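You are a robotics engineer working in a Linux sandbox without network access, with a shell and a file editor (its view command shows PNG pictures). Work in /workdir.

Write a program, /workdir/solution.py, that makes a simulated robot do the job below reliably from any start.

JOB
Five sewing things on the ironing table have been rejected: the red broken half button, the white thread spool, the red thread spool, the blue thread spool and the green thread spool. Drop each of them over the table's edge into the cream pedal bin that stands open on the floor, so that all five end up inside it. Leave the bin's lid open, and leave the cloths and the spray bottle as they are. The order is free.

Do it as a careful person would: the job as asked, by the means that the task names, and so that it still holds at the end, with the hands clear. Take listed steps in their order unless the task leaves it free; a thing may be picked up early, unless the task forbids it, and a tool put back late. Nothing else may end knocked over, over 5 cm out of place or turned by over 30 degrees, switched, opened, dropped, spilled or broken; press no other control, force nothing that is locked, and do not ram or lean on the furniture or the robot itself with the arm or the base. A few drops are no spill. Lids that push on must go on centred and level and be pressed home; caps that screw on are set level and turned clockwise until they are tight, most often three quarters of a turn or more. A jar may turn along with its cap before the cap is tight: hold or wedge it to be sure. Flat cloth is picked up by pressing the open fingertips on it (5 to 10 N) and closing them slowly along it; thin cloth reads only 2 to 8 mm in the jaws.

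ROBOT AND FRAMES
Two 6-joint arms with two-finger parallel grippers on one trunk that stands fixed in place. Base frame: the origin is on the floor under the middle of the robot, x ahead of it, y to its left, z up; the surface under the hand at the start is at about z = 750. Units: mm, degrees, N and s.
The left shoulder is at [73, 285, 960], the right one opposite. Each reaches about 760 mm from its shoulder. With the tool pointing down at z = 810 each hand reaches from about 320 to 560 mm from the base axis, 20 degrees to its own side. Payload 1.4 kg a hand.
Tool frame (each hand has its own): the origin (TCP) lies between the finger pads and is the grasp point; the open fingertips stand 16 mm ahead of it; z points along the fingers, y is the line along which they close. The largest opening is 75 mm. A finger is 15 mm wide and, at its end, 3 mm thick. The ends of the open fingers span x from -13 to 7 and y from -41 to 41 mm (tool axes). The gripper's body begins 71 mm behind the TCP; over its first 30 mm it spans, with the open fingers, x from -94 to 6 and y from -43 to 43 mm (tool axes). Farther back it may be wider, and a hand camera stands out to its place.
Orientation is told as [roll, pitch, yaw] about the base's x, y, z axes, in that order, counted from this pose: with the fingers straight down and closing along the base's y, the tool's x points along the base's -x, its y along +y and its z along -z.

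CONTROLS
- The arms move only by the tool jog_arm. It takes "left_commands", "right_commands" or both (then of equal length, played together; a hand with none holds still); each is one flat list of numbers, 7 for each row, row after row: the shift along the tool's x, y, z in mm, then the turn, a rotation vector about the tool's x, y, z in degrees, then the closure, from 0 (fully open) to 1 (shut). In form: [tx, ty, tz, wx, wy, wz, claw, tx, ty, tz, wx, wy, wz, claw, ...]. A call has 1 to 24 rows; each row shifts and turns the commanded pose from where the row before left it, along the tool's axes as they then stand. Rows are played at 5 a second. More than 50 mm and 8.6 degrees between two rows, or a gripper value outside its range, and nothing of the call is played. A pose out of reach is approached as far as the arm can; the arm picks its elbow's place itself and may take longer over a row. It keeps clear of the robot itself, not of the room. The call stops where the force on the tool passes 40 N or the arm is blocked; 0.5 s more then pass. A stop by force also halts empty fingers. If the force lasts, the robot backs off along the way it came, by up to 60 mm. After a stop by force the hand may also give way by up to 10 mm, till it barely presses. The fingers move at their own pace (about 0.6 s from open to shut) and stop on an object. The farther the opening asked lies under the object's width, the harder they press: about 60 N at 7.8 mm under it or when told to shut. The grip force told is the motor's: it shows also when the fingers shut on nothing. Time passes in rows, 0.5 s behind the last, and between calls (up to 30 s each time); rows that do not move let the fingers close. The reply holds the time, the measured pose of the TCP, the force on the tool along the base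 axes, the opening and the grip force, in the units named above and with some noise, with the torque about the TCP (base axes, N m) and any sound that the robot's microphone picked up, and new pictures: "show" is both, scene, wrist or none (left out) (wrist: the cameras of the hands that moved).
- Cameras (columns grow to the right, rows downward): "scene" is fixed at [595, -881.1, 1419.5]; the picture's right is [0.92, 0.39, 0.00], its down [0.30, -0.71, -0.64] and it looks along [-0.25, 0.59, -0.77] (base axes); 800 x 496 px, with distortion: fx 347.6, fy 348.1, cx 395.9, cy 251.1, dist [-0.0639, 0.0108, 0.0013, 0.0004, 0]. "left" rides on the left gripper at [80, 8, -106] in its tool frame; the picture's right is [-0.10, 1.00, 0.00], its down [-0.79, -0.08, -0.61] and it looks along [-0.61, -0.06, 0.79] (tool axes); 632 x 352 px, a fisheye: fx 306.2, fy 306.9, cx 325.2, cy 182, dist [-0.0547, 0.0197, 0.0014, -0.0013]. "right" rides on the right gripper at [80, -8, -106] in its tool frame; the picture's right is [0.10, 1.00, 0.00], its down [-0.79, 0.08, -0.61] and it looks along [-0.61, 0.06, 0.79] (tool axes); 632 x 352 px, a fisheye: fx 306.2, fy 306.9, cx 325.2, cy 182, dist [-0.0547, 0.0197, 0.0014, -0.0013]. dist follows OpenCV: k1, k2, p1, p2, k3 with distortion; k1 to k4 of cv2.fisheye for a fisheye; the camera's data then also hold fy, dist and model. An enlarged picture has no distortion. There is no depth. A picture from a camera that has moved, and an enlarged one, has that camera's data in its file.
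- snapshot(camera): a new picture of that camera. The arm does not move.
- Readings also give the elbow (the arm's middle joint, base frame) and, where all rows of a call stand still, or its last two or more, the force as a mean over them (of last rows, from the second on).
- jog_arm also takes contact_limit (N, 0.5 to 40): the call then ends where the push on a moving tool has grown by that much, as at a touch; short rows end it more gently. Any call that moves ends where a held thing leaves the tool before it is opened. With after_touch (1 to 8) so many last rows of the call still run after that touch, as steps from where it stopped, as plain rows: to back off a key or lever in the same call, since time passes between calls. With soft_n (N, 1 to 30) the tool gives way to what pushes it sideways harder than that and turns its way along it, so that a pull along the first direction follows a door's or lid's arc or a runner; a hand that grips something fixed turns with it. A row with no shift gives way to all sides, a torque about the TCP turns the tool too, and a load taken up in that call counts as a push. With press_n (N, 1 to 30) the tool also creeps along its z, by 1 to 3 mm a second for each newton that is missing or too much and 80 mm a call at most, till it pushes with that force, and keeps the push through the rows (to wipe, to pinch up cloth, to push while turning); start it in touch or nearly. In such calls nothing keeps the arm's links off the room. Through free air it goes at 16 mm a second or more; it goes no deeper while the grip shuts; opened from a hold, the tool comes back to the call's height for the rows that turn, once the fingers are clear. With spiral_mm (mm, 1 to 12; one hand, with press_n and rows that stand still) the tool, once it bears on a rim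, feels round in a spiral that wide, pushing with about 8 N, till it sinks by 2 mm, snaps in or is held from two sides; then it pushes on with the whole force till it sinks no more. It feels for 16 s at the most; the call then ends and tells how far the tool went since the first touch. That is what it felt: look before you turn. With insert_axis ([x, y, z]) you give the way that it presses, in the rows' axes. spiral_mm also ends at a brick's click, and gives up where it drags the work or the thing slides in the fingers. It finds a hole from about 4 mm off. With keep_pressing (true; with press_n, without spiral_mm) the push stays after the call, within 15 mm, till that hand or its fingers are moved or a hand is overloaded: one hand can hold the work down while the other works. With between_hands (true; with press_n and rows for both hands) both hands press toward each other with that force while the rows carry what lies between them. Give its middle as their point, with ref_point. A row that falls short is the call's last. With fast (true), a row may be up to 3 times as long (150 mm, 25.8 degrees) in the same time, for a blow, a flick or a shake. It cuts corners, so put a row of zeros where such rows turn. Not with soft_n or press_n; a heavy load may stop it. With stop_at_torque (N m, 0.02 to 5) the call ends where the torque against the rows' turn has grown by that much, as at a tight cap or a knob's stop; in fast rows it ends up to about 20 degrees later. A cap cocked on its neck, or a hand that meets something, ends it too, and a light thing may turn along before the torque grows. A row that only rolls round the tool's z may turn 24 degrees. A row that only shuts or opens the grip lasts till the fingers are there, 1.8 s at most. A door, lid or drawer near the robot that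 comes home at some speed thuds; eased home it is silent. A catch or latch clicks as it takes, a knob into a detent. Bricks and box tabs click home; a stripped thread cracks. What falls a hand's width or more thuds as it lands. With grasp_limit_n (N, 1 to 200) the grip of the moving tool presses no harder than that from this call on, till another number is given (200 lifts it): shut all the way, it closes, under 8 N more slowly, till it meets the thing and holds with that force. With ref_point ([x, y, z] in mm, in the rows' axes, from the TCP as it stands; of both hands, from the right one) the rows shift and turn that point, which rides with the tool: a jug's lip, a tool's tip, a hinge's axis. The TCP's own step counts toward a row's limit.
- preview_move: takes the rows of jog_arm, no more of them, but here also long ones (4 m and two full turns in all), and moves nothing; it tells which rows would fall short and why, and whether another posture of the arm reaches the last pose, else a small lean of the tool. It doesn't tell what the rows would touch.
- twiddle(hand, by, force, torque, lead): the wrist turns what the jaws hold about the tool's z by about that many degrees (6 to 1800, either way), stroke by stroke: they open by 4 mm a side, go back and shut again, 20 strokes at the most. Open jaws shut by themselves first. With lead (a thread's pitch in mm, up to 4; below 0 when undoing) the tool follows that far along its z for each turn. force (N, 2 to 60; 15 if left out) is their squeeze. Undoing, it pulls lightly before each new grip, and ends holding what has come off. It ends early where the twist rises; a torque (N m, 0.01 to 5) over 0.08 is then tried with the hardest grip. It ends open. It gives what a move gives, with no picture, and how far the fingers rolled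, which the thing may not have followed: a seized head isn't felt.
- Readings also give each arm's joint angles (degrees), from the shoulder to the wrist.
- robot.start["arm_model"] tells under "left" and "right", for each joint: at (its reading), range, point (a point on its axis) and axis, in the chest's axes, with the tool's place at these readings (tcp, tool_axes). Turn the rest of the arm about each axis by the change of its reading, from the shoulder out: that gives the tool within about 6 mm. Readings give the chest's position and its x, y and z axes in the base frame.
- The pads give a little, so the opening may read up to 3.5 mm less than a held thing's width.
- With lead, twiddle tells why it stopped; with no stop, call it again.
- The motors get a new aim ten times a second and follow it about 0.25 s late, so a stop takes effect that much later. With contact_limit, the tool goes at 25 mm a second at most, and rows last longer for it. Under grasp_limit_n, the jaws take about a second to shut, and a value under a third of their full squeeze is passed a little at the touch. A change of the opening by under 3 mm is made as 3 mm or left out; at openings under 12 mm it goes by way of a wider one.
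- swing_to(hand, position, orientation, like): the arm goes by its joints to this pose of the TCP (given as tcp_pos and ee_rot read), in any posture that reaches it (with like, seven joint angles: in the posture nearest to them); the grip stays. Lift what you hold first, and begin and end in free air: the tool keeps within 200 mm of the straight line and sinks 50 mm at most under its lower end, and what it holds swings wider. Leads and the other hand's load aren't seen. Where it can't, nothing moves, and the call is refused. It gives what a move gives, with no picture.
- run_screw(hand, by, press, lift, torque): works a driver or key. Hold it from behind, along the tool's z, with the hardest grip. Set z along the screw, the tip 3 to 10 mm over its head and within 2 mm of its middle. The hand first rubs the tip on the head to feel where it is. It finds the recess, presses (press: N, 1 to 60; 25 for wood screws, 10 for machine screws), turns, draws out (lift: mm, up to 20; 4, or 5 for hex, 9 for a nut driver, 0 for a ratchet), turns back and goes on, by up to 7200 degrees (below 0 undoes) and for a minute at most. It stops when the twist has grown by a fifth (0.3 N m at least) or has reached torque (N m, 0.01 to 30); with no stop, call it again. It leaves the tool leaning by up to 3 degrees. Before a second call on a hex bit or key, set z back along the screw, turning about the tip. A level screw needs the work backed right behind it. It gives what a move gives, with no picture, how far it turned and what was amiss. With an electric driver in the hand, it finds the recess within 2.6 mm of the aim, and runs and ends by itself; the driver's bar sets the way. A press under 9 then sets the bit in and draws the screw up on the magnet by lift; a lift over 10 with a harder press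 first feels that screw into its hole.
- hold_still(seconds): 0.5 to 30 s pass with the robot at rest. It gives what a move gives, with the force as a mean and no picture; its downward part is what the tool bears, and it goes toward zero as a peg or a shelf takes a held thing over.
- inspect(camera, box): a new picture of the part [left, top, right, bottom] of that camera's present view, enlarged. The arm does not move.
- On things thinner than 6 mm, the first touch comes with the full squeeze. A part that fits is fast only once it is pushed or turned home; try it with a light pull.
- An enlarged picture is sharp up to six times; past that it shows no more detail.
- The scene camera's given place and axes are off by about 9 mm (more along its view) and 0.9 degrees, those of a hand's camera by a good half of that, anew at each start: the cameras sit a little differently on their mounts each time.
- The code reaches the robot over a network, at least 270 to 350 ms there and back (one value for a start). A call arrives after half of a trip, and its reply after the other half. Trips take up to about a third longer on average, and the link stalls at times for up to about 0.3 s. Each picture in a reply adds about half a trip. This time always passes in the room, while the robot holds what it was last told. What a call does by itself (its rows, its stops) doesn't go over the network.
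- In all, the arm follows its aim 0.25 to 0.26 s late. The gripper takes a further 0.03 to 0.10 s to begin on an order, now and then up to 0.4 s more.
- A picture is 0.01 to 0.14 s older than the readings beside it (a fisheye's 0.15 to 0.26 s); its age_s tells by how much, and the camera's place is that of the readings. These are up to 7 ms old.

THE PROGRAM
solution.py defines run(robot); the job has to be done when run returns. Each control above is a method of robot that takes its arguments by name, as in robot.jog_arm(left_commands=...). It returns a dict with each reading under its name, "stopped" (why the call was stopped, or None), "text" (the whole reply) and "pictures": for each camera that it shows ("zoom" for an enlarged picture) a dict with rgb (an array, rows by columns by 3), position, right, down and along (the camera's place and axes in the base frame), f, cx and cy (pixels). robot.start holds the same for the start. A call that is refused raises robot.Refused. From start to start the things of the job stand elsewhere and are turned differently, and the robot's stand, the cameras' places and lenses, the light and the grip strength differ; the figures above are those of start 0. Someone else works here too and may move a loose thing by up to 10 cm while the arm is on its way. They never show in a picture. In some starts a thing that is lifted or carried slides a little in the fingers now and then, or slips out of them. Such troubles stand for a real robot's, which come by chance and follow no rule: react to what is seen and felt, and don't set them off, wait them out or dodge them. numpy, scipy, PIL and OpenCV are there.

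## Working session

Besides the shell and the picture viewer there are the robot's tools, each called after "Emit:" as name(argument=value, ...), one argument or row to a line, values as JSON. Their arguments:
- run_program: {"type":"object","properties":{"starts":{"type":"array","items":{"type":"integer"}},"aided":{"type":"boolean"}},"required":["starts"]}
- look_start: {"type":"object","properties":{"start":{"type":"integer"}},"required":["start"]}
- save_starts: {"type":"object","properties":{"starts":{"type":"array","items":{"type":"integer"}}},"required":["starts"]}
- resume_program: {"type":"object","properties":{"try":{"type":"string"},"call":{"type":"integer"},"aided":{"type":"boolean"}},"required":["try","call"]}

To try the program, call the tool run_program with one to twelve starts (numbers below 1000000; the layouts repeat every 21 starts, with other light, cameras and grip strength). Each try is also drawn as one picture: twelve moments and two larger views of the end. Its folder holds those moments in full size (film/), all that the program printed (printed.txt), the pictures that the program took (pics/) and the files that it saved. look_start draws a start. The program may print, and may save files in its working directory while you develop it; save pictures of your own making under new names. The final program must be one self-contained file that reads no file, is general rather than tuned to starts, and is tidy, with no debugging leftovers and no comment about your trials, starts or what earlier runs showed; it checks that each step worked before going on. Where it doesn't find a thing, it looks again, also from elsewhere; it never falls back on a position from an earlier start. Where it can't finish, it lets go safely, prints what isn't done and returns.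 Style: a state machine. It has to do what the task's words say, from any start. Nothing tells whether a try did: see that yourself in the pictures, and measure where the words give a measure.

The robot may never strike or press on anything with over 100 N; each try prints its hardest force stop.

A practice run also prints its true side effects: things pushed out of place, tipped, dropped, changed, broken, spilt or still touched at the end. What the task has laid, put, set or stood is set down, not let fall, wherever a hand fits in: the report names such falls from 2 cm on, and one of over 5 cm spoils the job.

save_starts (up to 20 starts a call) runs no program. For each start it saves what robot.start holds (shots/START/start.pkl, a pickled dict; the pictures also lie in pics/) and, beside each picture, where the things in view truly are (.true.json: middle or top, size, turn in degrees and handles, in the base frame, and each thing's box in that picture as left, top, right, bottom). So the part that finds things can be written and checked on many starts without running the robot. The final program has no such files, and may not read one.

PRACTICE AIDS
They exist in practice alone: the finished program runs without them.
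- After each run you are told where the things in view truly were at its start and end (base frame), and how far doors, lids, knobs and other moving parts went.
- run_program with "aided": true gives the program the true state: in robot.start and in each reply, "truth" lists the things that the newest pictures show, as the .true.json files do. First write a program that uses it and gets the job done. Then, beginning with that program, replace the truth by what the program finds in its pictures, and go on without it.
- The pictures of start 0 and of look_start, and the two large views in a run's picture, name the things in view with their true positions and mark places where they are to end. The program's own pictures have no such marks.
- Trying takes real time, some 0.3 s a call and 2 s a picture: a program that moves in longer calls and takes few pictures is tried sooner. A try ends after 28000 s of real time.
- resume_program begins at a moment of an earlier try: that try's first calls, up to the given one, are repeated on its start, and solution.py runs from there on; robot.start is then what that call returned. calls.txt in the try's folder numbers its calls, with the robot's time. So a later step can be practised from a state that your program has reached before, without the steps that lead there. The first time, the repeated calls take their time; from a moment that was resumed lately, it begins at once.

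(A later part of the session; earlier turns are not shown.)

Emit:
run_program(
  starts=[22,14,3,5,7,11,18,4],
  aided=true,
)

```text
start 22: the program ran to its end; ended at 229 s after 126 calls; force stops 0; side effects: thread was dropped, not set down; thread was dropped, not set down; thread was dropped, not set down; picture: runs/007_start22/film.png
truly, at the start (base frame, mm): thread spool middle [381.0, -296.0, 771.0], turned 2.0 degrees; pedal bin middle [230.0, -646.0, 172.0], turned -128.0 degrees; thread spool middle [600.0, -47.0, 771.0], turned -7.0 degrees; thread spool middle [488.0, -113.0, 771.0], turned 53.0 degrees; thread spool middle [356.0, -96.0, 771.0], turned 70.0 degrees; broken half button middle [436.0, -160.0, 752.0], turned -48.0 degrees; water spray bottle trigger middle [446.0, -467.0, 930.0], turned to -0.0 degrees (shut 0.0, open 20.0); water spray bottle middle [424.0, -445.0, 862.0], turned 135.0 degrees; yellow duster middle [505.0, -363.0, 753.0], its own corners [[509.0, -263.0, 753.0], [409.0, -357.0, 754.0], [501.0, -460.0, 753.0], [600.0, -365.0, 755.0]], 100% lying open; blue tray cloth middle [596.0, -473.0, 752.0], its own corners [[615.0, -359.0, 751.0], [606.0, -368.0, 752.0], [613.0, -368.0, 753.0], [619.0, -372.0, 753.0]], 26% lying open
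truly, at the end (base frame, mm): thread spool middle [284.0, -728.0, 45.0], turned 104.0 degrees; pedal bin middle [230.0, -646.0, 172.0], turned -128.0 degrees; thread spool middle [230.0, -628.0, 45.0], turned -96.0 degrees; thread spool middle [218.0, -592.0, 45.0], turned 74.0 degrees; thread spool middle [261.0, -700.0, 38.0], turned 52.0 degrees; broken half button middle [232.0, -673.0, 26.0], turned -60.0 degrees; water spray bottle middle [424.0, -445.0, 862.0], turned 135.0 degrees; water spray bottle trigger middle [446.0, -467.0, 930.0], turned to -0.0 degrees (shut 0.0, open 20.0); pedal bin lid middle [346.0, -737.0, 474.0], turned to 94.0 degrees (shut 0.0, open 94.0); yellow duster middle [505.0, -363.0, 753.0], its own corners [[509.0, -263.0, 753.0], [409.0, -357.0, 754.0], [501.0, -460.0, 753.0], [600.0, -365.0, 755.0]], 100% lying open; blue tray cloth middle [596.0, -473.0, 752.0], its own corners [[615.0, -359.0, 751.0], [606.0, -368.0, 752.0], [613.0, -368.0, 753.0], [619.0, -372.0, 753.0]], 26% lying open
truly, parts that move: water spray bottle trigger turns from 0 (shut) to 20 (open) degrees: -0 at the start, -0 to -0 on the way, -0 at the end; pedal bin lid turns from 0 (shut) to 94 (open) degrees: 94 at the start, 94 to 94 on the way, 94 at the end
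 -0.1    0.   -44.7] F [0.6, 0.2, 0.8] w 39.9 0.1  
   #99 down t=187.5 [ 434.9 -160.2  778.9   -0.1    0.   -44.7] F [-0.9, -1.0, 1.4] w 39.9 0.1  
   #100 down t=188.5 [ 434.4 -160.4  778.8   -0.2    0.1  -44.7] F [-4.0, -2.3, 0.9] w 39.9 0.0  
   #101 down t=189.6 [ 435.3 -159.6  779.9   -0.2    0.   -44.7] F [-4.7, -1.6, 0.9] w 39.9 0.0  
   #103 touch t=191.5 [ 434.9 -160.1  777.5   -0.3    0.1  -44.5] F [-4.3, -1.2, 0.6] w 39.9 0.0  
   #104 touch t=193.0 [ 436.5 -160.   775.1   -0.2    0.   -44.5] F [-2.0, -0.7, 0.9] w 39.9 0.0  
   #105 touch t=194.4 [ 435.9 -160.3  771.5   -0.4    0.2  -44.5] F [-3.5, -0.9, 1.2] w 39.9 0.2  
   #106 touch t=195.9 [ 438.  -159.8  769.9    0.    -0.1  -44.5] F [2.0, 0.2, 0.5] w 39.9 0.0  
   #107 touch t=197.3 [ 438.3 -159.6  766.9    0.    -0.1  -44.5] F [0.2, -1.8, 1.4] w 39.9 0.0  
   #108 touch t=198.8 [ 438.3 -159.3  766.8    0.    -0.1  -44.4] F [-1.1, -0.3, 4.1] w 39.6 0.1  
   #109 touch t=200.2 [ 438.3 -159.1  766.6    0.    -0.1  -44.4] F [-1.0, -1.8, 4.2] w 39.6 0.1  
   #110 touch t=201.7 [ 438.3 -159.1  766.4    0.    -0.1  -44.4] F [-1.7, 0.0, 5.2] w 39.6 0.1  
   #111 touch t=203.1 [ 438.4 -159.   766.4    0.    -0.1  -44.4] F [-2.3, -1.1, 6.3] w 39.6 0.1  
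   #113 shut t=206.6 [ 442.9 -156.1  766.     1.3   -0.3  -44.6] F [-2.9, -1.1, 4.7] w 13.5 16.1  
   #114 shut t=207.8 [ 442.9 -156.1  766.     1.3   -0.3  -44.6] F [-3.1, -1.3, 5.9] w 13.5 16.2  
   #116 lift t=211.0 [ 432.1 -160.3  791.7   -0.9    0.6  -44.6] F [4.8, 0.5, -3.1] w 13.5 16.1  
route [[ 436.  -160.   797.     0.     0.   -44.6]
 [ 304.5 -279.4  878.5   -6.1    2.9  -45. ]
 [ 246.9 -355.3  902.9    0.1    5.1  -40.4]
 [ 217.3 -496.3  869.     5.4   11.3  -55. ]
 [ 230.  -646.   810.     0.    15.   -63.8]]
   #118 carry t=218.2 [ 229.9 -647.1  812.3    0.3   14.4  -63.4] F [-2.5, 7.5, 0.9] w 13.5 16.7  
HEIGHT 600
   #120 lower t=221.7 [ 230.9 -651.2  606.8    0.2   -0.7  -63.9] F [-0.7, -0.8, 1.1] w 13.5 16.6  
   #122 release t=223.6 [ 229.3 -648.4  605.4    0.2   -0.1  -63.9] F [-1.1, 2.4, 1.4] w 74.9 0.1  {'heard': 'thud'}
   #123 release t=225.4 [ 229.3 -648.4  605.4    0.2   -0.1  -63.9] F [-1.9, 2.4, 2.8] w 74.9 0.0  
   #124 release t=227.9 [ 229.6 -643.7  804.9    0.    15.8  -64. ] F [-0.2, 1.3, -1.4] w 74.9 0.0  
[('thread spool', [284.0, -728.0, 45.0]), ('thread spool', [230.0, -628.0, 45.0]), ('thread spool', [218.0, -592.0, 45.0]), ('thread spool', [261.0, -700.0, 38.0]), ('broken half button', [232.0, -673.0, 26.0])]

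start 14: the program ran to its end; ended at 194 s after 108 calls; force stops 0; side effects: broken button was dropped, not set down; thread was dropped, not set down; thread was dropped, not set down; thread was dropped, not set down; thread was dropped, not set down; picture: runs/007_start14/film.png
truly, at the start (base frame, mm): thread spool middle [339.0, -389.0, 771.0], turned 145.0 degrees; pedal bin middle [312.0, -588.0, 172.0], turned 31.0 degrees; thread spool middle [448.0, -149.0, 771.0], turned -128.0 degrees; thread spool middle [331.0, -274.0, 771.0], turned -142.0 degrees; thread spool middle [241.0, -274.0, 771.0], turned 168.0 degrees; broken half button middle [361.0, -224.0, 752.0], turned -68.0 degrees; water spray bottle trigger middle [411.0, -502.0, 930.0], turned to -0.0 degrees (shut 0.0, open 20.0); water spray bottle middle [389.0, -481.0, 862.0], turned 135.0 degrees; yellow duster middle [470.0, -399.0, 753.0], its own corners [[474.0, -298.0, 753.0], [374.0, -393.0, 754.0], [465.0, -496.0, 753.0], [565.0, -400.0, 755.0]], 100% lying open; blue tray cloth middle [560.0, -509.0, 752.0], its own corners [[579.0, -394.0, 751.0], [571.0, -403.0, 752.0], [578.0, -403.0, 753.0], [583.0, -407.0, 753.0]], 26% lying open
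truly, at the end (base frame, mm): thread spool middle [285.0, -503.0, 38.0], turned 26.0 degrees; pedal bin middle [312.0, -588.0, 172.0], turned 31.0 degrees; thread spool middle [253.0, -642.0, 38.0], turned 162.0 degrees; thread spool middle [240.0, -542.0, 45.0], turned 32.0 degrees; thread spool middle [319.0, -585.0, 38.0], turned 28.0 degrees; broken half button middle [284.0, -670.0, 26.0], turned -146.0 degrees; water spray bottle middle [389.0, -481.0, 862.0], turned 135.0 degrees; water spray bottle trigger middle [411.0, -502.0, 930.0], turned to -0.0 degrees (shut 0.0, open 20.0); yellow duster middle [470.0, -399.0, 753.0], its own corners [[474.0, -298.0, 753.0], [374.0, -393.0, 754.0], [465.0, -496.0, 753.0], [565.0, -400.0, 755.0]], 100% lying open; blue tray cloth middle [560.0, -509.0, 752.0], its own corners [[579.0, -394.0, 751.0], [571.0, -403.0, 752.0], [578.0, -403.0, 753.0], [583.0, -407.0, 753.0]], 26% lying open; pedal bin lid middle [235.0, -461.0, 474.0], turned to 94.0 degrees (shut 0.0, open 94.0)
truly, parts that move: water spray bottle trigger turns from 0 (shut) to 20 (open) degrees: -0 at the start, -0 to -0 on the way, -0 at the end; pedal bin lid turns from 0 (shut) to 94 (open) degrees: 94 at the start, 94 to 94 on the way, 94 at the end
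-503.0, 38.0]), ('thread spool', [253.0, -642.0, 38.0]), ('thread spool', [240.0, -542.0, 45.0]), ('thread spool', [321.0, -585.0, 38.0]), ('broken half button', [361.0, -224.0, 752.0])]
button [ 361. -224.  752.] -68.0 grasp [ 361.  -224.   765.     0.     0.   -65.8]
   #82 approach t=156.8 [ 359.3 -225.   836.5    0.     0.1  -65.9] F [-5.3, -1.8, 1.1] w 39.8 0.1  
   #85 down t=159.9 [ 365.5 -223.   783.3    0.5    0.   -65.9] F [1.5, -0.7, 1.7] w 39.8 0.0  
   #86 down t=160.9 [ 361.3 -223.4  779.8    0.3    0.1  -65.9] F [0.4, -1.3, 1.7] w 39.8 0.1  
   #88 touch t=162.7 [ 362.2 -223.4  777.2    0.4    0.   -65.9] F [-0.9, -0.2, 0.9] w 39.8 0.1  
   #89 touch t=164.1 [ 362.2 -223.1  774.3    0.5    0.   -65.9] F [-0.7, 0.0, 0.8] w 39.8 0.1  
   #90 touch t=165.5 [ 361.8 -223.6  771.1    0.5    0.   -65.9] F [-0.1, -0.8, 2.5] w 39.8 0.1  
   #91 touch t=166.9 [ 362.2 -223.5  767.9    0.5    0.   -65.9] F [0.2, -1.1, 1.2] w 39.8 0.1  
   #92 touch t=168.3 [ 362.4 -223.5  767.4    0.5    0.   -65.9] F [0.5, -0.5, 4.8] w 39.8 0.1  
   #93 touch t=169.7 [ 362.4 -223.3  767.1    0.5    0.   -65.9] F [-0.3, -1.2, 7.1] w 39.8 0.0  
   #94 touch t=171.0 [ 362.4 -223.4  766.7    0.5    0.1  -65.9] F [-2.0, -1.6, 8.0] w 39.6 0.1  
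   #95 touch t=172.4 [ 362.2 -223.3  766.6    0.6    0.1  -65.9] F [-3.2, -1.4, 9.9] w 39.6 0.0  
   #96 touch t=173.8 [ 362.1 -223.2  766.3    0.6    0.2  -65.9] F [-2.7, -1.7, 13.4] w 39.6 0.1  
   #98 shut t=177.1 [ 370.6 -220.3  765.9    2.4    0.6  -66.1] F [-2.5, -2.2, 11.1] w 13.6 16.3  
   #99 shut t=178.3 [ 370.6 -220.3  765.9    2.4    0.6  -66.1] F [-1.3, -1.9, 10.4] w 13.4 16.7  
   #101 lift t=180.7 [ 358.4 -223.7  793.2   -0.5    0.6  -66.1] F [1.1, -1.1, -1.6] w 13.4 16.5  
route [[ 361.  -224.   797.     0.     0.   -65.8]
 [ 285.9 -335.4  899.6  -11.6   -7.6 -120.4]
 [ 263.9 -407.5  926.8   -4.6    8.1 -108. ]
 [ 261.9 -444.8  916.5    1.9   20.7  -90.8]
 [ 312.  -588.   810.     0.    15.   -48.8]]
   #103 carry t=188.5 [ 311.8 -589.3  813.5    0.2   14.3  -49.4] F [-4.9, 5.7, -0.2] w 13.4 16.6  
   #105 release t=191.6 [ 311.4 -589.9  813.6    0.3   14.2  -49.6] F [0.2, 0.2, -0.3] w 74.6 0.1  {'heard': 'thud'}
   #106 release t=193.4 [ 311.4 -589.9  813.6    0.3   14.2  -49.6] F [0.5, 1.0, 0.1] w 74.6 0.1  
[('thread spool', [285.0, -503.0, 38.0]), ('thread spool', [253.0, -642.0, 38.0]), ('thread spool', [240.0, -542.0, 45.0]), ('thread spool', [319.0, -585.0, 38.0]), ('broken half button', [284.0, -670.0, 26.0])]

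start 3: the program ran to its end; ended at 213 s after 115 calls; force stops 0; side effects: thread was dropped, not set down; thread was dropped, not set down; broken button was dropped, not set down; thread was dropped, not set down; thread was dropped, not set down; picture: runs/007_start3/film.png
truly, at the start (base frame, mm): thread spool middle [245.0, -110.0, 771.0], turned -55.0 degrees; pedal bin middle [296.0, -477.0, 172.0], turned -81.0 degrees; thread spool middle [467.0, -114.0, 771.0], turned 95.0 degrees; thread spool middle [311.0, -71.0, 771.0], turned 28.0 degrees; thread spool middle [318.0, -197.0, 771.0], turned -73.0 degrees; broken half button middle [282.0, -16.0, 752.0], turned -79.0 degrees; water spray bottle trigger middle [411.0, -361.0, 930.0], turned to -0.0 degrees (shut 0.0, open 20.0); water spray bottle middle [389.0, -339.0, 862.0], turned 135.0 degrees; yellow duster middle [470.0, -257.0, 753.0], its own corners [[474.0, -157.0, 753.0], [374.0, -251.0, 754.0], [465.0, -354.0, 753.0], [565.0, -259.0, 755.0]], 100% lying open; blue tray cloth middle [560.0, -367.0, 752.0], its own corners [[579.0, -253.0, 751.0], [571.0, -262.0, 752.0], [578.0, -262.0, 753.0], [583.0, -266.0, 753.0]], 26% lying open
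truly, at the end (base frame, mm): thread spool middle [253.0, -391.0, 45.0], turned -23.0 degrees; pedal bin middle [296.0, -477.0, 172.0], turned -81.0 degrees; thread spool middle [243.0, -476.0, 38.0], turned -138.0 degrees; thread spool middle [258.0, -449.0, 38.0], turned -160.0 degrees; thread spool middle [219.0, -412.0, 45.0], turned -133.0 degrees; broken half button middle [301.0, -478.0, 26.0], turned 146.0 degrees; water spray bottle middle [389.0, -339.0, 862.0], turned 135.0 degrees; water spray bottle trigger middle [411.0, -361.0, 930.0], turned to -0.0 degrees (shut 0.0, open 20.0); yellow duster middle [470.0, -257.0, 753.0], its own corners [[474.0, -157.0, 753.0], [374.0, -251.0, 754.0], [465.0, -354.0, 753.0], [565.0, -259.0, 755.0]], 100% lying open; blue tray cloth middle [560.0, -367.0, 752.0], its own corners [[579.0, -253.0, 751.0], [571.0, -262.0, 752.0], [578.0, -262.0, 753.0], [583.0, -266.0, 753.0]], 26% lying open; pedal bin lid middle [442.0, -453.0, 474.0], turned to 94.0 degrees (shut 0.0, open 94.0)
truly, parts that move: water spray bottle trigger turns from 0 (shut) to 20 (open) degrees: -0 at the start, -0 to -0 on the way, -0 at the end; pedal bin lid turns from 0 (shut) to 94 (open) degrees: 94 at the start, 94 to 94 on the way, 94 at the end
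8.0]), ('thread spool', [219.0, -412.0, 45.0]), ('broken half button', [282.0, -16.0, 752.0])]
button [282. -16. 752.] -79.0 grasp [282. -16. 765.   0.   0.  97.]
   #87 approach t=167.5 [ 496.1 -365.3  814.2    3.1   12.4   56.5] F [3.1, -0.5, 0.1] w 41.0 0.1  
   #88 approach t=171.5 [282.3 -18.9 834.    0.3   0.4  96.8] F [-1.2, -2.7, -0.6] w 41.0 0.1  
   #91 down t=174.6 [284.9 -10.5 786.3  -0.8  -0.9  96.8] F [0.5, 0.9, 2.2] w 41.0 0.0  
   #92 down t=175.6 [281.8 -17.1 779.5  -0.1  -0.2  96.9] F [-1.9, -2.8, 0.4] w 41.0 0.0  
   #94 touch t=177.6 [281.4 -16.3 777.9  -0.2  -0.2  97.1] F [0.1, -1.7, 1.8] w 41.0 0.1  
   #95 touch t=179.0 [280.9 -16.3 774.8  -0.1  -0.1  97.1] F [-1.2, -0.7, 1.3] w 41.0 0.0  
   #96 touch t=180.4 [281.8 -15.1 772.4  -0.2  -0.2  97.1] F [0.2, -0.4, 1.3] w 41.0 0.1  
   #97 touch t=181.9 [281.7 -14.9 769.9  -0.2  -0.2  97.1] F [0.7, 0.0, 1.8] w 41.0 0.1  
   #98 touch t=183.3 [281.8 -15.1 769.3  -0.2  -0.3  97.1] F [0.7, -0.2, 3.3] w 41.0 0.0  
   #99 touch t=184.8 [281.8 -15.1 769.1  -0.2  -0.3  97.1] F [-1.4, -1.8, 5.0] w 41.0 0.0  
   #100 touch t=186.2 [281.9 -15.2 769.   -0.3  -0.2  97.1] F [-0.5, -0.8, 6.8] w 41.0 0.1  
   #101 touch t=187.7 [281.8 -15.  768.8  -0.4  -0.2  97.1] F [-1.2, -1.9, 7.5] w 41.0 0.1  
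   #102 touch t=189.1 [281.9 -15.  768.8  -0.4  -0.1  97. ] F [-2.2, -2.4, 9.1] w 41.0 0.1  
   #104 shut t=193.2 [282.9 -14.3 768.5  -0.8  -0.2  96.9] F [0.0, 0.5, 9.7] w 13.4 17.7  
   #105 shut t=194.5 [282.9 -14.3 768.5  -0.8  -0.2  96.9] F [-0.2, 1.0, 9.5] w 13.4 17.4  
   #107 lift t=197.0 [280.8 -18.7 791.    0.4   1.1  97. ] F [0.5, 1.2, -2.3] w 13.4 17.3  
route [[ 282.   -16.   797.     0.     0.    97. ]
 [ 430.2 -197.6  792.     2.4   17.5   82. ]
 [ 503.6 -318.2  821.6    4.2   14.9   77.5]
 [ 470.8 -450.7  808.4   -1.2    9.6   21.3]
 [ 296.  -477.   810.     0.    15.   -36.9]]
   #109 carry t=203.6 [ 492.  -366.8  819.9    1.7   12.9   57.1] F [-6.7, 0.6, 1.6] w 13.4 17.1  
   #110 carry t=207.7 [ 293.8 -475.8  807.4   -0.5   15.8  -36.4] F [4.5, -3.0, -1.5] w 13.4 17.1  
   #112 release t=210.5 [ 293.8 -475.5  807.1   -0.6   15.9  -36.3] F [0.2, -0.1, 0.3] w 74.9 0.0  {'heard': 'thud'}
   #113 release t=212.3 [ 293.8 -475.5  807.1   -0.6   15.9  -36.3] F [-0.2, 1.2, 0.3] w 74.9 0.1  
[('thread spool', [253.0, -391.0, 45.0]), ('thread spool', [243.0, -476.0, 38.0]), ('thread spool', [258.0, -449.0, 38.0]), ('thread spool', [219.0, -412.0, 45.0]), ('broken half button', [301.0, -478.0, 26.0])]

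start 5: the program ran to its end; ended at 212 s after 112 calls; force stops 0; side effects: thread was dropped, not set down; thread was dropped, not set down; thread was dropped, not set down; picture: runs/007_start5/film.png
truly, at the start (base frame, mm): thread spool middle [426.0, -229.0, 771.0], turned -120.0 degrees; pedal bin middle [281.0, -614.0, 172.0], turned 43.0 degrees; thread spool middle [496.0, -90.0, 771.0], turned -143.0 degrees; thread spool middle [278.0, -148.0, 771.0], turned -159.0 degrees; thread spool middle [296.0, -276.0, 771.0], turned -103.0 degrees; broken half button middle [410.0, -18.0, 752.0], turned 112.0 degrees; water spray bottle trigger middle [411.0, -432.0, 930.0], turned to -0.0 degrees (shut 0.0, open 20.0); water spray bottle middle [389.0, -410.0, 862.0], turned 135.0 degrees; yellow duster middle [470.0, -328.0, 753.0], its own corners [[474.0, -227.0, 753.0], [374.0, -322.0, 754.0], [465.0, -425.0, 753.0], [565.0, -330.0, 755.0]], 100% lying open; blue tray cloth middle [560.0, -438.0, 752.0], its own corners [[579.0, -324.0, 751.0], [571.0, -332.0, 752.0], [578.0, -333.0, 753.0], [583.0, -337.0, 753.0]], 26% lying open
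truly, at the end (base frame, mm): thread spool middle [226.0, -564.0, 38.0], turned 14.0 degrees; pedal bin middle [281.0, -614.0, 172.0], turned 43.0 degrees; thread spool middle [267.0, -566.0, 38.0], turned -148.0 degrees; thread spool middle [334.0, -551.0, 38.0], turned 24.0 degrees; thread spool middle [241.0, -521.0, 45.0], turned -139.0 degrees; broken half button middle [427.0, 28.0, 752.0], turned -65.0 degrees; water spray bottle middle [389.0, -410.0, 862.0], turned 135.0 degrees; water spray bottle trigger middle [411.0, -432.0, 930.0], turned to -0.0 degrees (shut 0.0, open 20.0); blue tray cloth middle [560.0, -438.0, 752.0], its own corners [[579.0, -324.0, 751.0], [571.0, -332.0, 752.0], [578.0, -333.0, 753.0], [583.0, -337.0, 753.0]], 26% lying open; yellow duster middle [470.0, -328.0, 753.0], its own corners [[474.0, -227.0, 753.0], [374.0, -322.0, 754.0], [465.0, -425.0, 753.0], [565.0, -330.0, 755.0]], 100% lying open; pedal bin lid middle [181.0, -506.0, 474.0], turned to 94.0 degrees (shut 0.0, open 94.0)
truly, parts that move: water spray bottle trigger turns from 0 (shut) to 20 (open) degrees: -0 at the start, -0 to -0 on the way, -0 at the end; pedal bin lid turns from 0 (shut) to 94 (open) degrees: 94 at the start, 94 to 94 on the way, 94 at the end
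spool', [334.0, -551.0, 38.0]), ('thread spool', [241.0, -521.0, 45.0]), ('broken half button', [410.0, -18.0, 752.0])]
button [410. -18. 752.] 112.0 grasp [410.  -18.  765.    0.    0.  108.9]
   #84 approach t=167.3 [ 203.3 -296.5  935.6   10.9   17.7    5.8] F [-0.3, -0.8, -0.3] w 40.0 0.1  
   #85 approach t=171.7 [410.5 -19.1 839.4  -0.3  -0.4 108.2] F [-5.2, -5.3, -0.1] w 40.0 0.1  
   #88 down t=174.8 [413.  -15.6 783.5  -0.4  -0.2 108.7] F [-4.3, -4.2, 2.3] w 40.0 0.1  
   #89 down t=175.8 [410.1 -17.7 778.8   0.    0.  108.8] F [0.3, 0.2, 0.8] w 40.0 0.1  
   #91 touch t=177.7 [411.1 -16.7 778.2  -0.3  -0.1 108.8] F [0.2, 0.0, 2.0] w 40.0 0.1  
   #92 touch t=179.1 [410.4 -16.5 774.9  -0.2  -0.1 108.9] F [-0.1, 0.0, 0.5] w 40.0 0.0  
   #93 touch t=180.5 [410.6 -16.6 772.1  -0.2  -0.1 108.9] F [0.3, -1.2, 1.2] w 40.0 0.1  
   #94 touch t=181.9 [410.7 -16.3 770.3  -0.3  -0.1 108.9] F [0.4, -0.6, 2.6] w 40.0 0.0  
   #95 touch t=183.3 [410.9 -16.4 770.   -0.3  -0.1 108.9] F [-0.6, -1.2, 3.0] w 40.0 0.0  
   #96 touch t=184.7 [410.9 -16.3 769.8  -0.3   0.  108.9] F [0.4, -0.2, 5.0] w 40.0 0.0  
   #97 touch t=186.2 [411.1 -16.5 769.9  -0.4   0.  108.9] F [0.1, -0.7, 6.2] w 40.0 0.1  
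   #98 touch t=187.6 [411.2 -16.6 769.6  -0.4   0.2 108.9] F [0.4, 0.7, 7.1] w 40.0 0.1  
   #99 touch t=189.0 [411.3 -16.8 769.4  -0.5   0.3 109. ] F [-1.1, 0.6, 8.3] w 40.0 0.1  
   #101 shut t=192.7 [419.6 -12.6 768.7  -2.7   0.2 109.2] F [1.1, 1.4, 6.6] w 0.0 11.5  
   #102 shut t=193.9 [419.5 -12.6 768.7  -2.7   0.2 109.2] F [1.8, 1.2, 7.3] w 0.0 12.0  
   #104 lift t=196.3 [409.5 -21.5 790.    0.5   1.1 109. ] F [2.9, 3.2, -2.2] w 0.0 11.6  
route [[ 410.   -18.   797.     0.     0.   108.9]
 [ 479.  -228.1  800.3    0.8    2.3   93.5]
 [ 512.6 -386.   790.3    2.5   -2.3   72. ]
 [ 480.1 -499.4  804.3    1.4   -4.7   16.7]
 [ 281.  -614.   810.     0.    15.   -54.9]]
   #106 carry t=202.8 [ 496.1 -442.9  801.4    1.5   -3.6   44.9] F [-5.7, 1.5, 0.7] w 0.0 11.4  
   #107 carry t=207.1 [ 280.7 -614.1  813.9   -0.1   14.3  -54.3] F [-6.2, 9.5, 0.2] w 0.0 11.4  
   #109 release t=208.9 [ 281.2 -614.5  812.8   -0.1   14.5  -54.4] F [-3.9, 4.7, 0.9] w 75.0 0.0  
   #110 release t=210.7 [ 281.2 -614.6  812.8   -0.1   14.5  -54.4] F [-2.8, 4.9, 0.0] w 75.0 0.0  
[('thread spool', [226.0, -564.0, 38.0]), ('thread spool', [267.0, -566.0, 38.0]), ('thread spool', [334.0, -551.0, 38.0]), ('thread spool', [241.0, -521.0, 45.0]), ('broken half button', [427.0, 28.0, 752.0])]

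start 7: the program ran to its end; ended at 226 s after 113 calls; force stops 0; side effects: thread was dropped, not set down; thread was dropped, not set down; thread was dropped, not set down; thread was dropped, not set down; picture: runs/007_start7/film.png
truly, at the start (base frame, mm): thread spool middle [317.0, -337.0, 771.0], turned 63.0 degrees; pedal bin middle [277.0, -669.0, 172.0], turned 58.0 degrees; thread spool middle [341.0, -262.0, 771.0], turned 74.0 degrees; thread spool middle [305.0, -156.0, 771.0], turned -75.0 degrees; thread spool middle [327.0, -391.0, 771.0], turned -133.0 degrees; broken half button middle [329.0, -94.0, 752.0], turned 45.0 degrees; water spray bottle trigger middle [411.0, -503.0, 930.0], turned to -0.0 degrees (shut 0.0, open 20.0); water spray bottle middle [389.0, -481.0, 862.0], turned 135.0 degrees; yellow duster middle [470.0, -399.0, 753.0], its own corners [[473.0, -298.0, 753.0], [374.0, -393.0, 754.0], [465.0, -496.0, 753.0], [565.0, -401.0, 755.0]], 100% lying open; blue tray cloth middle [560.0, -509.0, 752.0], its own corners [[579.0, -394.0, 751.0], [571.0, -403.0, 752.0], [578.0, -403.0, 753.0], [583.0, -407.0, 753.0]], 26% lying open
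truly, at the end (base frame, mm): thread spool middle [327.0, -595.0, 38.0], turned -22.0 degrees; pedal bin middle [277.0, -669.0, 172.0], turned 58.0 degrees; thread spool middle [299.0, -592.0, 38.0], turned -21.0 degrees; thread spool middle [302.0, -643.0, 38.0], turned 143.0 degrees; thread spool middle [242.0, -722.0, 38.0], turned 174.0 degrees; broken half button middle [329.0, -94.0, 752.0], turned 45.0 degrees; water spray bottle middle [389.0, -481.0, 862.0], turned 135.0 degrees; water spray bottle trigger middle [411.0, -503.0, 930.0], turned to -0.0 degrees (shut 0.0, open 20.0); blue tray cloth middle [560.0, -509.0, 752.0], its own corners [[579.0, -394.0, 751.0], [571.0, -403.0, 752.0], [578.0, -403.0, 753.0], [583.0, -407.0, 753.0]], 26% lying open; yellow duster middle [470.0, -399.0, 753.0], its own corners [[473.0, -298.0, 753.0], [374.0, -393.0, 754.0], [465.0, -496.0, 753.0], [565.0, -401.0, 755.0]], 100% lying open; pedal bin lid middle [152.0, -590.0, 474.0], turned to 94.0 degrees (shut 0.0, open 94.0)
truly, parts that move: water spray bottle trigger turns from 0 (shut) to 20 (open) degrees: -0 at the start, -0 to -0 on the way, -0 at the end; pedal bin lid turns from 0 (shut) to 94 (open) degrees: 94 at the start, 94 to 94 on the way, 94 at the end
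 40.3 0.0  
   #83 approach t=178.1 [326.8 -96.4 838.5  -0.2   0.   41.6] F [-5.0, -4.8, -0.5] w 40.3 0.1  
   #86 down t=181.6 [333.9 -89.2 782.7  -0.2  -0.6  42.7] F [0.2, -0.7, 1.6] w 40.3 0.1  
   #87 down t=182.6 [327.9 -94.5 777.2   0.1   0.2  42.9] F [0.8, 0.7, 0.4] w 40.3 0.1  
   #88 down t=183.7 [327.7 -94.9 777.3   0.    0.3  42.9] F [-0.5, -0.2, -0.1] w 40.3 0.1  
   #89 down t=184.8 [327.  -95.6 777.7   0.1   0.5  42.9] F [-0.6, -1.3, -0.9] w 40.3 0.1  
   #90 down t=185.9 [329.2 -94.5 779.9   0.1   0.3  42.6] F [-2.1, -1.6, 0.0] w 40.3 0.0  
   #92 touch t=187.9 [329.8 -93.8 779.5   0.1   0.1  42.6] F [-0.7, -0.8, -0.3] w 40.3 0.1  
   #93 touch t=189.4 [331.  -92.7 778.9   0.1  -0.3  42.6] F [-0.6, -0.9, 0.7] w 40.3 0.1  
   #94 touch t=190.9 [332.6 -91.3 776.4   0.   -0.8  42.6] F [0.6, 0.8, 1.1] w 40.3 0.1  
   #95 touch t=192.4 [332.2 -91.7 773.7   0.   -0.9  42.5] F [0.6, 0.5, 2.1] w 40.3 0.1  
   #96 touch t=193.8 [332.2 -91.5 770.5   0.   -0.8  42.5] F [0.9, -0.9, 0.4] w 40.3 0.1  
   #97 touch t=195.4 [332.1 -91.1 768.7   0.   -0.8  42.5] F [-0.6, -0.7, 1.4] w 40.3 0.0  
   #98 touch t=196.8 [332.7 -90.7 765.9   0.   -0.8  42.5] F [0.3, 0.5, 1.7] w 40.3 0.1  
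   #99 touch t=198.4 [332.9 -90.9 765.7   0.   -0.8  42.5] F [-0.9, -1.0, 3.3] w 40.3 0.1  
   #100 touch t=199.9 [332.7 -90.5 765.5   0.   -0.8  42.6] F [-0.6, -1.6, 5.0] w 40.3 0.1  
   #102 shut t=206.3 [334.2 -92.8 765.2  -0.9  -0.6  43.1] F [-3.6, -0.3, 5.7] w 22.8 18.4  
   #103 shut t=207.6 [334.1 -92.7 765.2  -0.9  -0.6  43.1] F [-2.5, -0.4, 5.4] w 22.4 17.3  
   #105 lift t=210.3 [325.5 -96.7 791.9  -0.1   0.8  42.6] F [1.5, 0.5, -2.8] w 1.0 0.0  
route [[ 329.   -94.   797.     0.     0.    42.4]
 [ 297.1 -177.   841.3    4.5    4.1    7.9]
 [ 229.6 -351.2  921.6   -7.3   11.9  -71.3]
 [ 237.6 -506.5  865.9   -1.9   13.7  -98.7]
 [ 277.  -669.   810.     0.    15.  -109.5]]
   #107 carry t=216.7 [ 250.8 -295.9  896.7   -3.6    9.4  -46.7] F [3.6, 0.7, -0.2] w 0.0 38.8  
   #108 carry t=220.7 [ 276.  -667.5  814.1    0.1   14.3 -109.1] F [1.6, -2.3, 0.3] w 0.0 38.5  
   #110 release t=222.8 [ 275.8 -667.5  813.9    0.1   14.3 -109.1] F [-0.3, 1.3, 0.6] w 74.9 0.0  
   #111 release t=224.6 [ 275.8 -667.5  813.9    0.1   14.3 -109.1] F [0.3, 0.8, 0.6] w 74.9 0.1  
[('thread spool', [327.0, -595.0, 38.0]), ('thread spool', [299.0, -592.0, 38.0]), ('thread spool', [302.0, -643.0, 38.0]), ('thread spool', [242.0, -722.0, 38.0]), ('broken half button', [329.0, -94.0, 752.0])]

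start 11: the program ran to its end; ended at 204 s after 108 calls; force stops 0; side effects: thread was dropped, not set down; thread was dropped, not set down; broken button was dropped, not set down; thread was dropped, not set down; thread was dropped, not set down; picture: runs/007_start11/film.png
truly, at the start (base frame, mm): thread spool middle [337.0, -282.0, 771.0], turned 166.0 degrees; pedal bin middle [277.0, -539.0, 172.0], turned 70.0 degrees; thread spool middle [375.0, -189.0, 771.0], turned -62.0 degrees; thread spool middle [265.0, -293.0, 771.0], turned -45.0 degrees; thread spool middle [221.0, -230.0, 771.0], turned -170.0 degrees; broken half button middle [248.0, -154.0, 752.0], turned 27.0 degrees; water spray bottle trigger middle [411.0, -432.0, 930.0], turned to -0.0 degrees (shut 0.0, open 20.0); water spray bottle middle [389.0, -410.0, 862.0], turned 135.0 degrees; yellow duster middle [470.0, -328.0, 753.0], its own corners [[474.0, -227.0, 753.0], [374.0, -322.0, 754.0], [465.0, -425.0, 753.0], [565.0, -330.0, 755.0]], 100% lying open; blue tray cloth middle [560.0, -438.0, 752.0], its own corners [[579.0, -324.0, 751.0], [571.0, -332.0, 752.0], [578.0, -333.0, 753.0], [583.0, -337.0, 753.0]], 26% lying open
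truly, at the end (base frame, mm): thread spool middle [199.0, -505.0, 38.0], turned -96.0 degrees; pedal bin middle [277.0, -539.0, 172.0], turned 70.0 degrees; thread spool middle [262.0, -488.0, 38.0], turned -88.0 degrees; thread spool middle [214.0, -471.0, 38.0], turned -147.0 degrees; thread spool middle [272.0, -449.0, 38.0], turned 177.0 degrees; broken half button middle [279.0, -536.0, 26.0], turned -56.0 degrees; water spray bottle middle [389.0, -410.0, 862.0], turned 135.0 degrees; water spray bottle trigger middle [411.0, -432.0, 930.0], turned to -0.0 degrees (shut 0.0, open 20.0); yellow duster middle [470.0, -328.0, 753.0], its own corners [[474.0, -227.0, 753.0], [374.0, -322.0, 754.0], [465.0, -425.0, 753.0], [565.0, -330.0, 755.0]], 100% lying open; blue tray cloth middle [560.0, -438.0, 752.0], its own corners [[579.0, -324.0, 751.0], [571.0, -332.0, 752.0], [578.0, -333.0, 753.0], [583.0, -337.0, 753.0]], 26% lying open; pedal bin lid middle [138.0, -488.0, 474.0], turned to 94.0 degrees (shut 0.0, open 94.0)
truly, parts that move: water spray bottle trigger turns from 0 (shut) to 20 (open) degrees: -0 at the start, -0 to -0 on the way, -0 at the end; pedal bin lid turns from 0 (shut) to 94 (open) degrees: 94 at the start, 94 to 94 on the way, 94 at the end
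38.0]), ('thread spool', [272.0, -449.0, 38.0]), ('broken half button', [248.0, -154.0, 752.0])]
button [ 248. -154.  752.] 27.0 grasp [ 248.  -154.   765.1    0.     5.    37.8]
   #81 approach t=163.4 [ 246.5 -155.3  836.8   -0.2    5.2   37.1] F [-1.3, -2.3, 1.0] w 40.0 0.0  
   #84 down t=166.6 [ 252.3 -151.3  781.3    0.     4.4   37.9] F [-0.3, 0.0, 1.9] w 40.0 0.1  
   #85 down t=167.6 [ 248.5 -153.7  779.4    0.     4.8   38.1] F [-0.3, 0.6, 1.2] w 40.0 0.1  
   #87 touch t=169.5 [ 249.7 -152.9  777.     0.     4.5   38.2] F [-0.1, 0.3, 3.0] w 40.0 0.0  
   #88 touch t=170.9 [ 248.8 -153.3  773.9    0.     4.6   38.2] F [1.2, -0.4, 2.2] w 40.0 0.0  
   #89 touch t=172.4 [ 249.1 -153.3  771.6    0.     4.5   38.2] F [0.3, 0.2, 1.0] w 40.0 0.1  
   #90 touch t=173.9 [ 248.8 -153.8  768.6    0.     4.6   38.2] F [0.2, -0.5, 2.4] w 40.0 0.1  
   #91 touch t=175.3 [ 248.6 -153.2  766.9    0.1    4.6   38.2] F [0.7, -0.7, 3.0] w 40.0 0.1  
   #92 touch t=176.7 [ 248.8 -152.9  766.6    0.1    4.5   38.3] F [-0.2, -1.6, 6.9] w 40.0 0.0  
   #93 touch t=178.1 [ 248.8 -152.8  766.4    0.1    4.5   38.3] F [-0.9, -1.3, 9.3] w 40.0 0.1  
   #94 touch t=179.6 [ 248.9 -152.9  766.     0.1    4.5   38.3] F [-0.9, -1.7, 11.0] w 40.0 0.0  
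   #95 touch t=181.0 [ 249.  -152.9  765.9    0.1    4.7   38.2] F [-0.7, -1.8, 14.5] w 40.0 0.0  
   #97 shut t=185.1 [ 249.8 -152.3  766.1    0.     4.9   38.3] F [0.3, 1.1, 13.9] w 13.9 18.2  
   #98 shut t=186.3 [ 249.8 -152.2  766.1    0.     4.9   38.3] F [1.5, 0.6, 15.1] w 13.9 17.4  
   #100 lift t=188.9 [ 246.  -155.6  793.7    0.     5.9   38.1] F [0.9, -0.5, -3.0] w 13.9 18.2  
route [[ 248.  -154.   797.1    0.     5.    37.8]
 [ 238.8 -187.   830.6   -4.     7.4   21.3]
 [ 209.9 -274.9  929.9    0.9   17.2   24.2]
 [ 193.9 -345.9  935.9   -5.8   18.9  -46. ]
 [ 277.  -539.   810.     0.    15.   -47.8]]
   #102 carry t=194.9 [ 203.3 -311.6  932.    -2.8   17.8  -12.4] F [4.1, 0.9, -0.7] w 13.9 17.6  
   #103 carry t=198.6 [ 278.1 -539.   812.5   -0.4   14.6  -47.9] F [-2.9, 5.2, 1.6] w 13.9 17.9  
   #105 release t=201.1 [ 278.5 -538.8  812.8   -0.4   14.5  -47.9] F [0.5, 0.2, 0.1] w 75.0 0.0  {'heard': 'thud'}
   #106 release t=202.9 [ 278.5 -538.8  812.8   -0.4   14.5  -47.9] F [0.1, 0.9, 0.7] w 75.0 0.1  
[('thread spool', [199.0, -505.0, 38.0]), ('thread spool', [262.0, -488.0, 38.0]), ('thread spool', [214.0, -471.0, 38.0]), ('thread spool', [272.0, -449.0, 38.0]), ('broken half button', [279.0, -536.0, 26.0])]

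start 18: the program ran to its end; ended at 222 s after 116 calls; force stops 0; side effects: broken button was dropped, not set down; thread was dropped, not set down; thread was dropped, not set down; thread was dropped, not set down; picture: runs/007_start18/film.png
truly, at the start (base frame, mm): thread spool middle [310.0, -206.0, 771.0], turned -131.0 degrees; pedal bin middle [285.0, -561.0, 172.0], turned 105.0 degrees; thread spool middle [506.0, -37.0, 771.0], turned -177.0 degrees; thread spool middle [414.0, -53.0, 771.0], turned -97.0 degrees; thread spool middle [327.0, -143.0, 771.0], turned -168.0 degrees; broken half button middle [324.0, -101.0, 752.0], turned 32.0 degrees; water spray bottle middle [389.0, -410.0, 862.0], turned 135.0 degrees; water spray bottle trigger middle [411.0, -432.0, 930.0], turned to -0.0 degrees (shut 0.0, open 20.0); yellow duster middle [470.0, -328.0, 753.0], its own corners [[474.0, -227.0, 753.0], [374.0, -322.0, 754.0], [465.0, -425.0, 753.0], [565.0, -330.0, 755.0]], 100% lying open; blue tray cloth middle [560.0, -438.0, 752.0], its own corners [[579.0, -324.0, 751.0], [571.0, -332.0, 752.0], [578.0, -333.0, 753.0], [583.0, -337.0, 753.0]], 26% lying open
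truly, at the end (base frame, mm): thread spool middle [235.0, -482.0, 38.0], turned -157.0 degrees; pedal bin middle [285.0, -561.0, 172.0], turned 105.0 degrees; thread spool middle [313.0, -592.0, 45.0], turned 57.0 degrees; thread spool middle [214.0, -540.0, 38.0], turned 8.0 degrees; thread spool middle [191.0, -549.0, 38.0], turned 3.0 degrees; broken half button middle [288.0, -552.0, 26.0], turned -51.0 degrees; water spray bottle middle [389.0, -410.0, 862.0], turned 135.0 degrees; water spray bottle trigger middle [411.0, -432.0, 930.0], turned to -0.0 degrees (shut 0.0, open 20.0); yellow duster middle [470.0, -328.0, 753.0], its own corners [[474.0, -227.0, 753.0], [374.0, -322.0, 754.0], [465.0, -425.0, 753.0], [565.0, -330.0, 755.0]], 100% lying open; blue tray cloth middle [560.0, -438.0, 752.0], its own corners [[579.0, -324.0, 751.0], [571.0, -332.0, 752.0], [578.0, -333.0, 753.0], [583.0, -337.0, 753.0]], 26% lying open; pedal bin lid middle [142.0, -598.0, 474.0], turned to 94.0 degrees (shut 0.0, open 94.0)
truly, parts that move: water spray bottle trigger turns from 0 (shut) to 20 (open) degrees: -0 at the start, -0 to -0 on the way, -0 at the end; pedal bin lid turns from 0 (shut) to 94 (open) degrees: 94 at the start, 94 to 94 on the way, 94 at the end
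, -540.0, 38.0]), ('thread spool', [191.0, -549.0, 38.0]), ('broken half button', [324.0, -101.0, 752.0])]
button [ 324. -101.  752.] 32.0 grasp [ 324. -101.  765.    0.    0.   32.]
   #89 approach t=178.6 [ 240.6 -256.9  910.4  -19.9   -1.7  -66.9] F [-3.5, -1.4, 0.0] w 40.3 0.0  
   #90 approach t=183.2 [ 321.  -102.1  835.5   -0.4   -0.1   31.6] F [-4.1, -3.6, -0.6] w 40.3 0.1  
   #93 down t=186.4 [328.7 -97.7 783.7  -0.1  -0.5  31.9] F [1.0, 3.0, 0.8] w 40.3 0.1  
   #94 down t=187.6 [ 324.3 -100.6  780.1    0.1    0.1   32.3] F [2.1, 2.9, 0.9] w 40.3 0.0  
   #96 touch t=189.7 [ 324.8 -100.8  777.5    0.2   -0.1   32.3] F [-1.7, -0.8, 2.1] w 40.3 0.0  
   #97 touch t=191.2 [ 324.9 -100.8  774.2    0.2   -0.1   32.3] F [0.3, -0.6, 2.1] w 40.3 0.0  
   #98 touch t=192.7 [ 324.2 -100.7  771.3    0.1    0.    32.4] F [0.0, 1.1, 1.5] w 40.3 0.0  
   #99 touch t=194.2 [ 324.7 -100.6  768.3    0.2    0.    32.3] F [0.5, -0.4, 0.9] w 40.3 0.0  
   #100 touch t=195.6 [ 324.6 -100.9  766.7    0.2   -0.1   32.3] F [-0.4, -0.8, 3.3] w 40.3 0.0  
   #101 touch t=197.2 [ 324.7 -100.9  766.4    0.2   -0.1   32.3] F [-1.6, -2.1, 5.4] w 40.3 0.0  
   #102 touch t=198.6 [ 324.8 -100.7  766.1    0.2   -0.1   32.3] F [-2.8, -3.2, 6.7] w 40.3 0.0  
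   #103 touch t=200.1 [ 324.7 -100.5  765.9    0.3   -0.1   32.4] F [-2.5, -1.2, 8.7] w 40.3 0.1  
   #104 touch t=201.6 [ 324.9 -100.7  765.6    0.3   -0.1   32.4] F [-2.6, -1.7, 10.8] w 40.3 0.1  
   #106 shut t=205.2 [320.9 -94.1 765.2   2.7   0.   32.4] F [-4.4, -0.2, 12.1] w 13.7 16.4  
   #107 shut t=206.4 [320.8 -94.  765.4   2.7   0.   32.4] F [-0.2, 1.7, 9.3] w 13.7 16.6  
   #109 lift t=209.2 [ 318.8 -103.   790.3    0.6    1.    32.2] F [-0.5, 0.5, -3.1] w 13.7 16.2  
route [[ 324.  -101.   797.     0.     0.    32. ]
 [ 272.  -185.1  820.6    5.5   -3.4    4.3]
 [ 213.  -280.7  935.1    3.3   18.   -18. ]
 [ 184.3 -387.9  937.5    2.8   19.2  -16.1]
 [ 285.  -561.   810.     0.    15.   -49.2]]
   #111 carry t=216.9 [ 282.1 -558.9  812.3   -0.1   14.5  -48.7] F [-6.6, 6.8, 1.3] w 13.7 16.2  
   #113 release t=218.9 [ 282.6 -559.4  811.9   -0.1   14.5  -48.9] F [-2.1, 2.9, -0.2] w 74.9 0.0  {'heard': 'thud'}
   #114 release t=220.8 [ 282.6 -559.4  811.9   -0.1   14.5  -48.9] F [-2.0, 2.9, 0.6] w 74.9 0.1  
[('thread spool', [235.0, -482.0, 38.0]), ('thread spool', [313.0, -592.0, 45.0]), ('thread spool', [214.0, -540.0, 38.0]), ('thread spool', [191.0, -549.0, 38.0]), ('broken half button', [288.0, -552.0, 26.0])]

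start 4: the program ran to its end; ended at 195 s after 108 calls; force stops 0; side effects: thread was dropped, not set down; broken button was dropped, not set down; thread was dropped, not set down; thread was dropped, not set down; thread was dropped, not set down; picture: runs/007_start4/film.png
truly, at the start (base frame, mm): thread spool middle [449.0, -289.0, 771.0], turned -48.0 degrees; pedal bin middle [368.0, -523.0, 172.0], turned -140.0 degrees; thread spool middle [421.0, -240.0, 771.0], turned 58.0 degrees; thread spool middle [397.0, -126.0, 771.0], turned -10.0 degrees; thread spool middle [504.0, -162.0, 771.0], turned 179.0 degrees; broken half button middle [495.0, -109.0, 752.0], turned -40.0 degrees; water spray bottle trigger middle [481.0, -432.0, 930.0], turned to -0.0 degrees (shut 0.0, open 20.0); water spray bottle middle [460.0, -410.0, 862.0], turned 135.0 degrees; yellow duster middle [541.0, -328.0, 753.0], its own corners [[544.0, -227.0, 753.0], [445.0, -322.0, 754.0], [536.0, -425.0, 753.0], [636.0, -330.0, 755.0]], 100% lying open; blue tray cloth middle [631.0, -438.0, 752.0], its own corners [[650.0, -323.0, 751.0], [641.0, -332.0, 752.0], [649.0, -333.0, 753.0], [654.0, -337.0, 753.0]], 26% lying open
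truly, at the end (base frame, mm): thread spool middle [349.0, -433.0, 38.0], turned -169.0 degrees; pedal bin middle [368.0, -523.0, 172.0], turned -140.0 degrees; thread spool middle [306.0, -455.0, 38.0], turned 50.0 degrees; thread spool middle [413.0, -470.0, 38.0], turned -174.0 degrees; thread spool middle [337.0, -485.0, 38.0], turned -130.0 degrees; broken half button middle [368.0, -522.0, 26.0], turned -24.0 degrees; water spray bottle middle [460.0, -410.0, 862.0], turned 135.0 degrees; water spray bottle trigger middle [481.0, -432.0, 930.0], turned to -0.0 degrees (shut 0.0, open 20.0); yellow duster middle [541.0, -328.0, 753.0], its own corners [[544.0, -227.0, 753.0], [445.0, -322.0, 754.0], [536.0, -425.0, 753.0], [636.0, -330.0, 755.0]], 100% lying open; blue tray cloth middle [631.0, -438.0, 752.0], its own corners [[650.0, -323.0, 751.0], [641.0, -332.0, 752.0], [649.0, -333.0, 753.0], [654.0, -337.0, 753.0]], 26% lying open; pedal bin lid middle [463.0, -637.0, 474.0], turned to 94.0 degrees (shut 0.0, open 94.0)
truly, parts that move: water spray bottle trigger turns from 0 (shut) to 20 (open) degrees: -0 at the start, -0 to -0 on the way, -0 at the end; pedal bin lid turns from 0 (shut) to 94 (open) degrees: 94 at the start, 94 to 94 on the way, 94 at the end
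ach t=152.7 [ 495.6 -112.   839.1    0.6   -0.9  -36.9] F [-12.1, -4.9, -1.1] w 39.7 0.1  
   #82 down t=156.2 [ 497.2 -107.3  783.9    0.     0.1  -36.1] F [0.5, -0.4, 2.6] w 39.7 0.1  
   #83 down t=157.2 [ 493.6 -109.   776.7   -0.5    0.4  -36.1] F [0.9, 0.4, 0.6] w 39.7 0.0  
   #84 down t=158.3 [ 493.2 -109.7  777.7   -0.6    0.5  -36.1] F [-6.1, -2.2, 0.3] w 39.7 0.1  
   #85 down t=159.4 [ 494.3 -109.1  777.6   -0.4    0.3  -36.2] F [-6.7, -2.8, 0.4] w 39.7 0.0  
   #86 down t=160.4 [ 494.7 -109.1  777.9   -0.3    0.3  -36.2] F [1.1, 0.6, 0.0] w 39.7 0.1  
   #88 touch t=162.5 [ 495.8 -109.   777.    -0.1    0.1  -36.2] F [-0.3, -0.8, -0.3] w 39.7 0.1  
   #89 touch t=163.9 [ 496.4 -108.5  776.     0.1    0.   -36.2] F [2.9, 1.2, 1.2] w 39.7 0.1  
   #90 touch t=165.5 [ 497.  -108.2  774.4    0.3   -0.1  -36.2] F [1.7, 0.6, 1.5] w 39.7 0.0  
   #91 touch t=166.9 [ 498.1 -108.   774.1    0.5   -0.3  -36.2] F [-0.1, -0.5, 0.7] w 39.7 0.1  
   #92 touch t=168.5 [ 498.3 -107.7  772.4    0.6   -0.3  -36.2] F [-0.3, 1.2, 1.3] w 39.7 0.1  
   #93 touch t=170.0 [ 498.4 -107.8  768.     0.5   -0.3  -36.2] F [-0.8, -0.5, 1.2] w 39.7 0.1  
   #94 touch t=171.5 [ 498.7 -107.6  765.7    0.7   -0.3  -36.2] F [1.8, -0.1, 1.6] w 39.5 0.0  
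   #95 touch t=173.0 [ 498.6 -107.4  765.4    0.7   -0.3  -36.2] F [-2.9, -1.2, 3.0] w 39.5 0.1  
   #96 touch t=174.5 [ 498.7 -107.4  765.2    0.7   -0.3  -36.2] F [-5.0, -2.3, 3.6] w 39.5 0.0  
   #98 shut t=178.2 [ 499.5 -105.9  765.5    1.1   -0.3  -36.2] F [5.2, 0.4, 3.5] w 13.4 16.1  
   #99 shut t=179.4 [ 499.5 -106.1  765.3    1.1   -0.3  -36.3] F [2.4, -0.4, 4.1] w 13.4 16.1  
   #101 lift t=182.3 [ 490.2 -110.2  787.9   -0.8    0.6  -36.2] F [0.0, -0.2, -1.6] w 13.4 16.2  
route [[ 495.  -109.   797.     0.     0.   -36.3]
 [ 320.9 -260.   790.2   15.    -0.3  -78.6]
 [ 291.2 -351.7  795.9   10.9   10.1  -90.2]
 [ 313.7 -393.1  803.     8.9   14.2  -75.6]
 [ 368.  -523.   810.     0.    15.   -35.9]]
   #103 carry t=189.7 [ 368.1 -523.9  812.1    0.2   14.1  -36.4] F [-5.9, 5.1, 0.4] w 13.4 16.7  
   #105 release t=191.8 [ 367.7 -523.8  812.8    0.2   14.3  -36.1] F [-1.3, 0.3, 0.2] w 74.8 0.0  {'heard': 'thud'}
   #106 release t=193.7 [ 367.7 -523.8  812.8    0.2   14.3  -36.1] F [-1.3, 1.2, 0.3] w 74.8 0.0  
[('thread spool', [349.0, -433.0, 38.0]), ('thread spool', [306.0, -455.0, 38.0]), ('thread spool', [413.0, -470.0, 38.0]), ('thread spool', [337.0, -485.0, 38.0]), ('broken half button', [368.0, -522.0, 26.0])]
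```

```bash
cd /workdir && grep -H -E "MOVED|heard': '[^t]|left the|slip" runs/00[5-7]*/printed.txt | cut -c1-250
```

```text
runs/005_start19/printed.txt:MOVED [386. 163. 771.] [414.  90. 771.]
```

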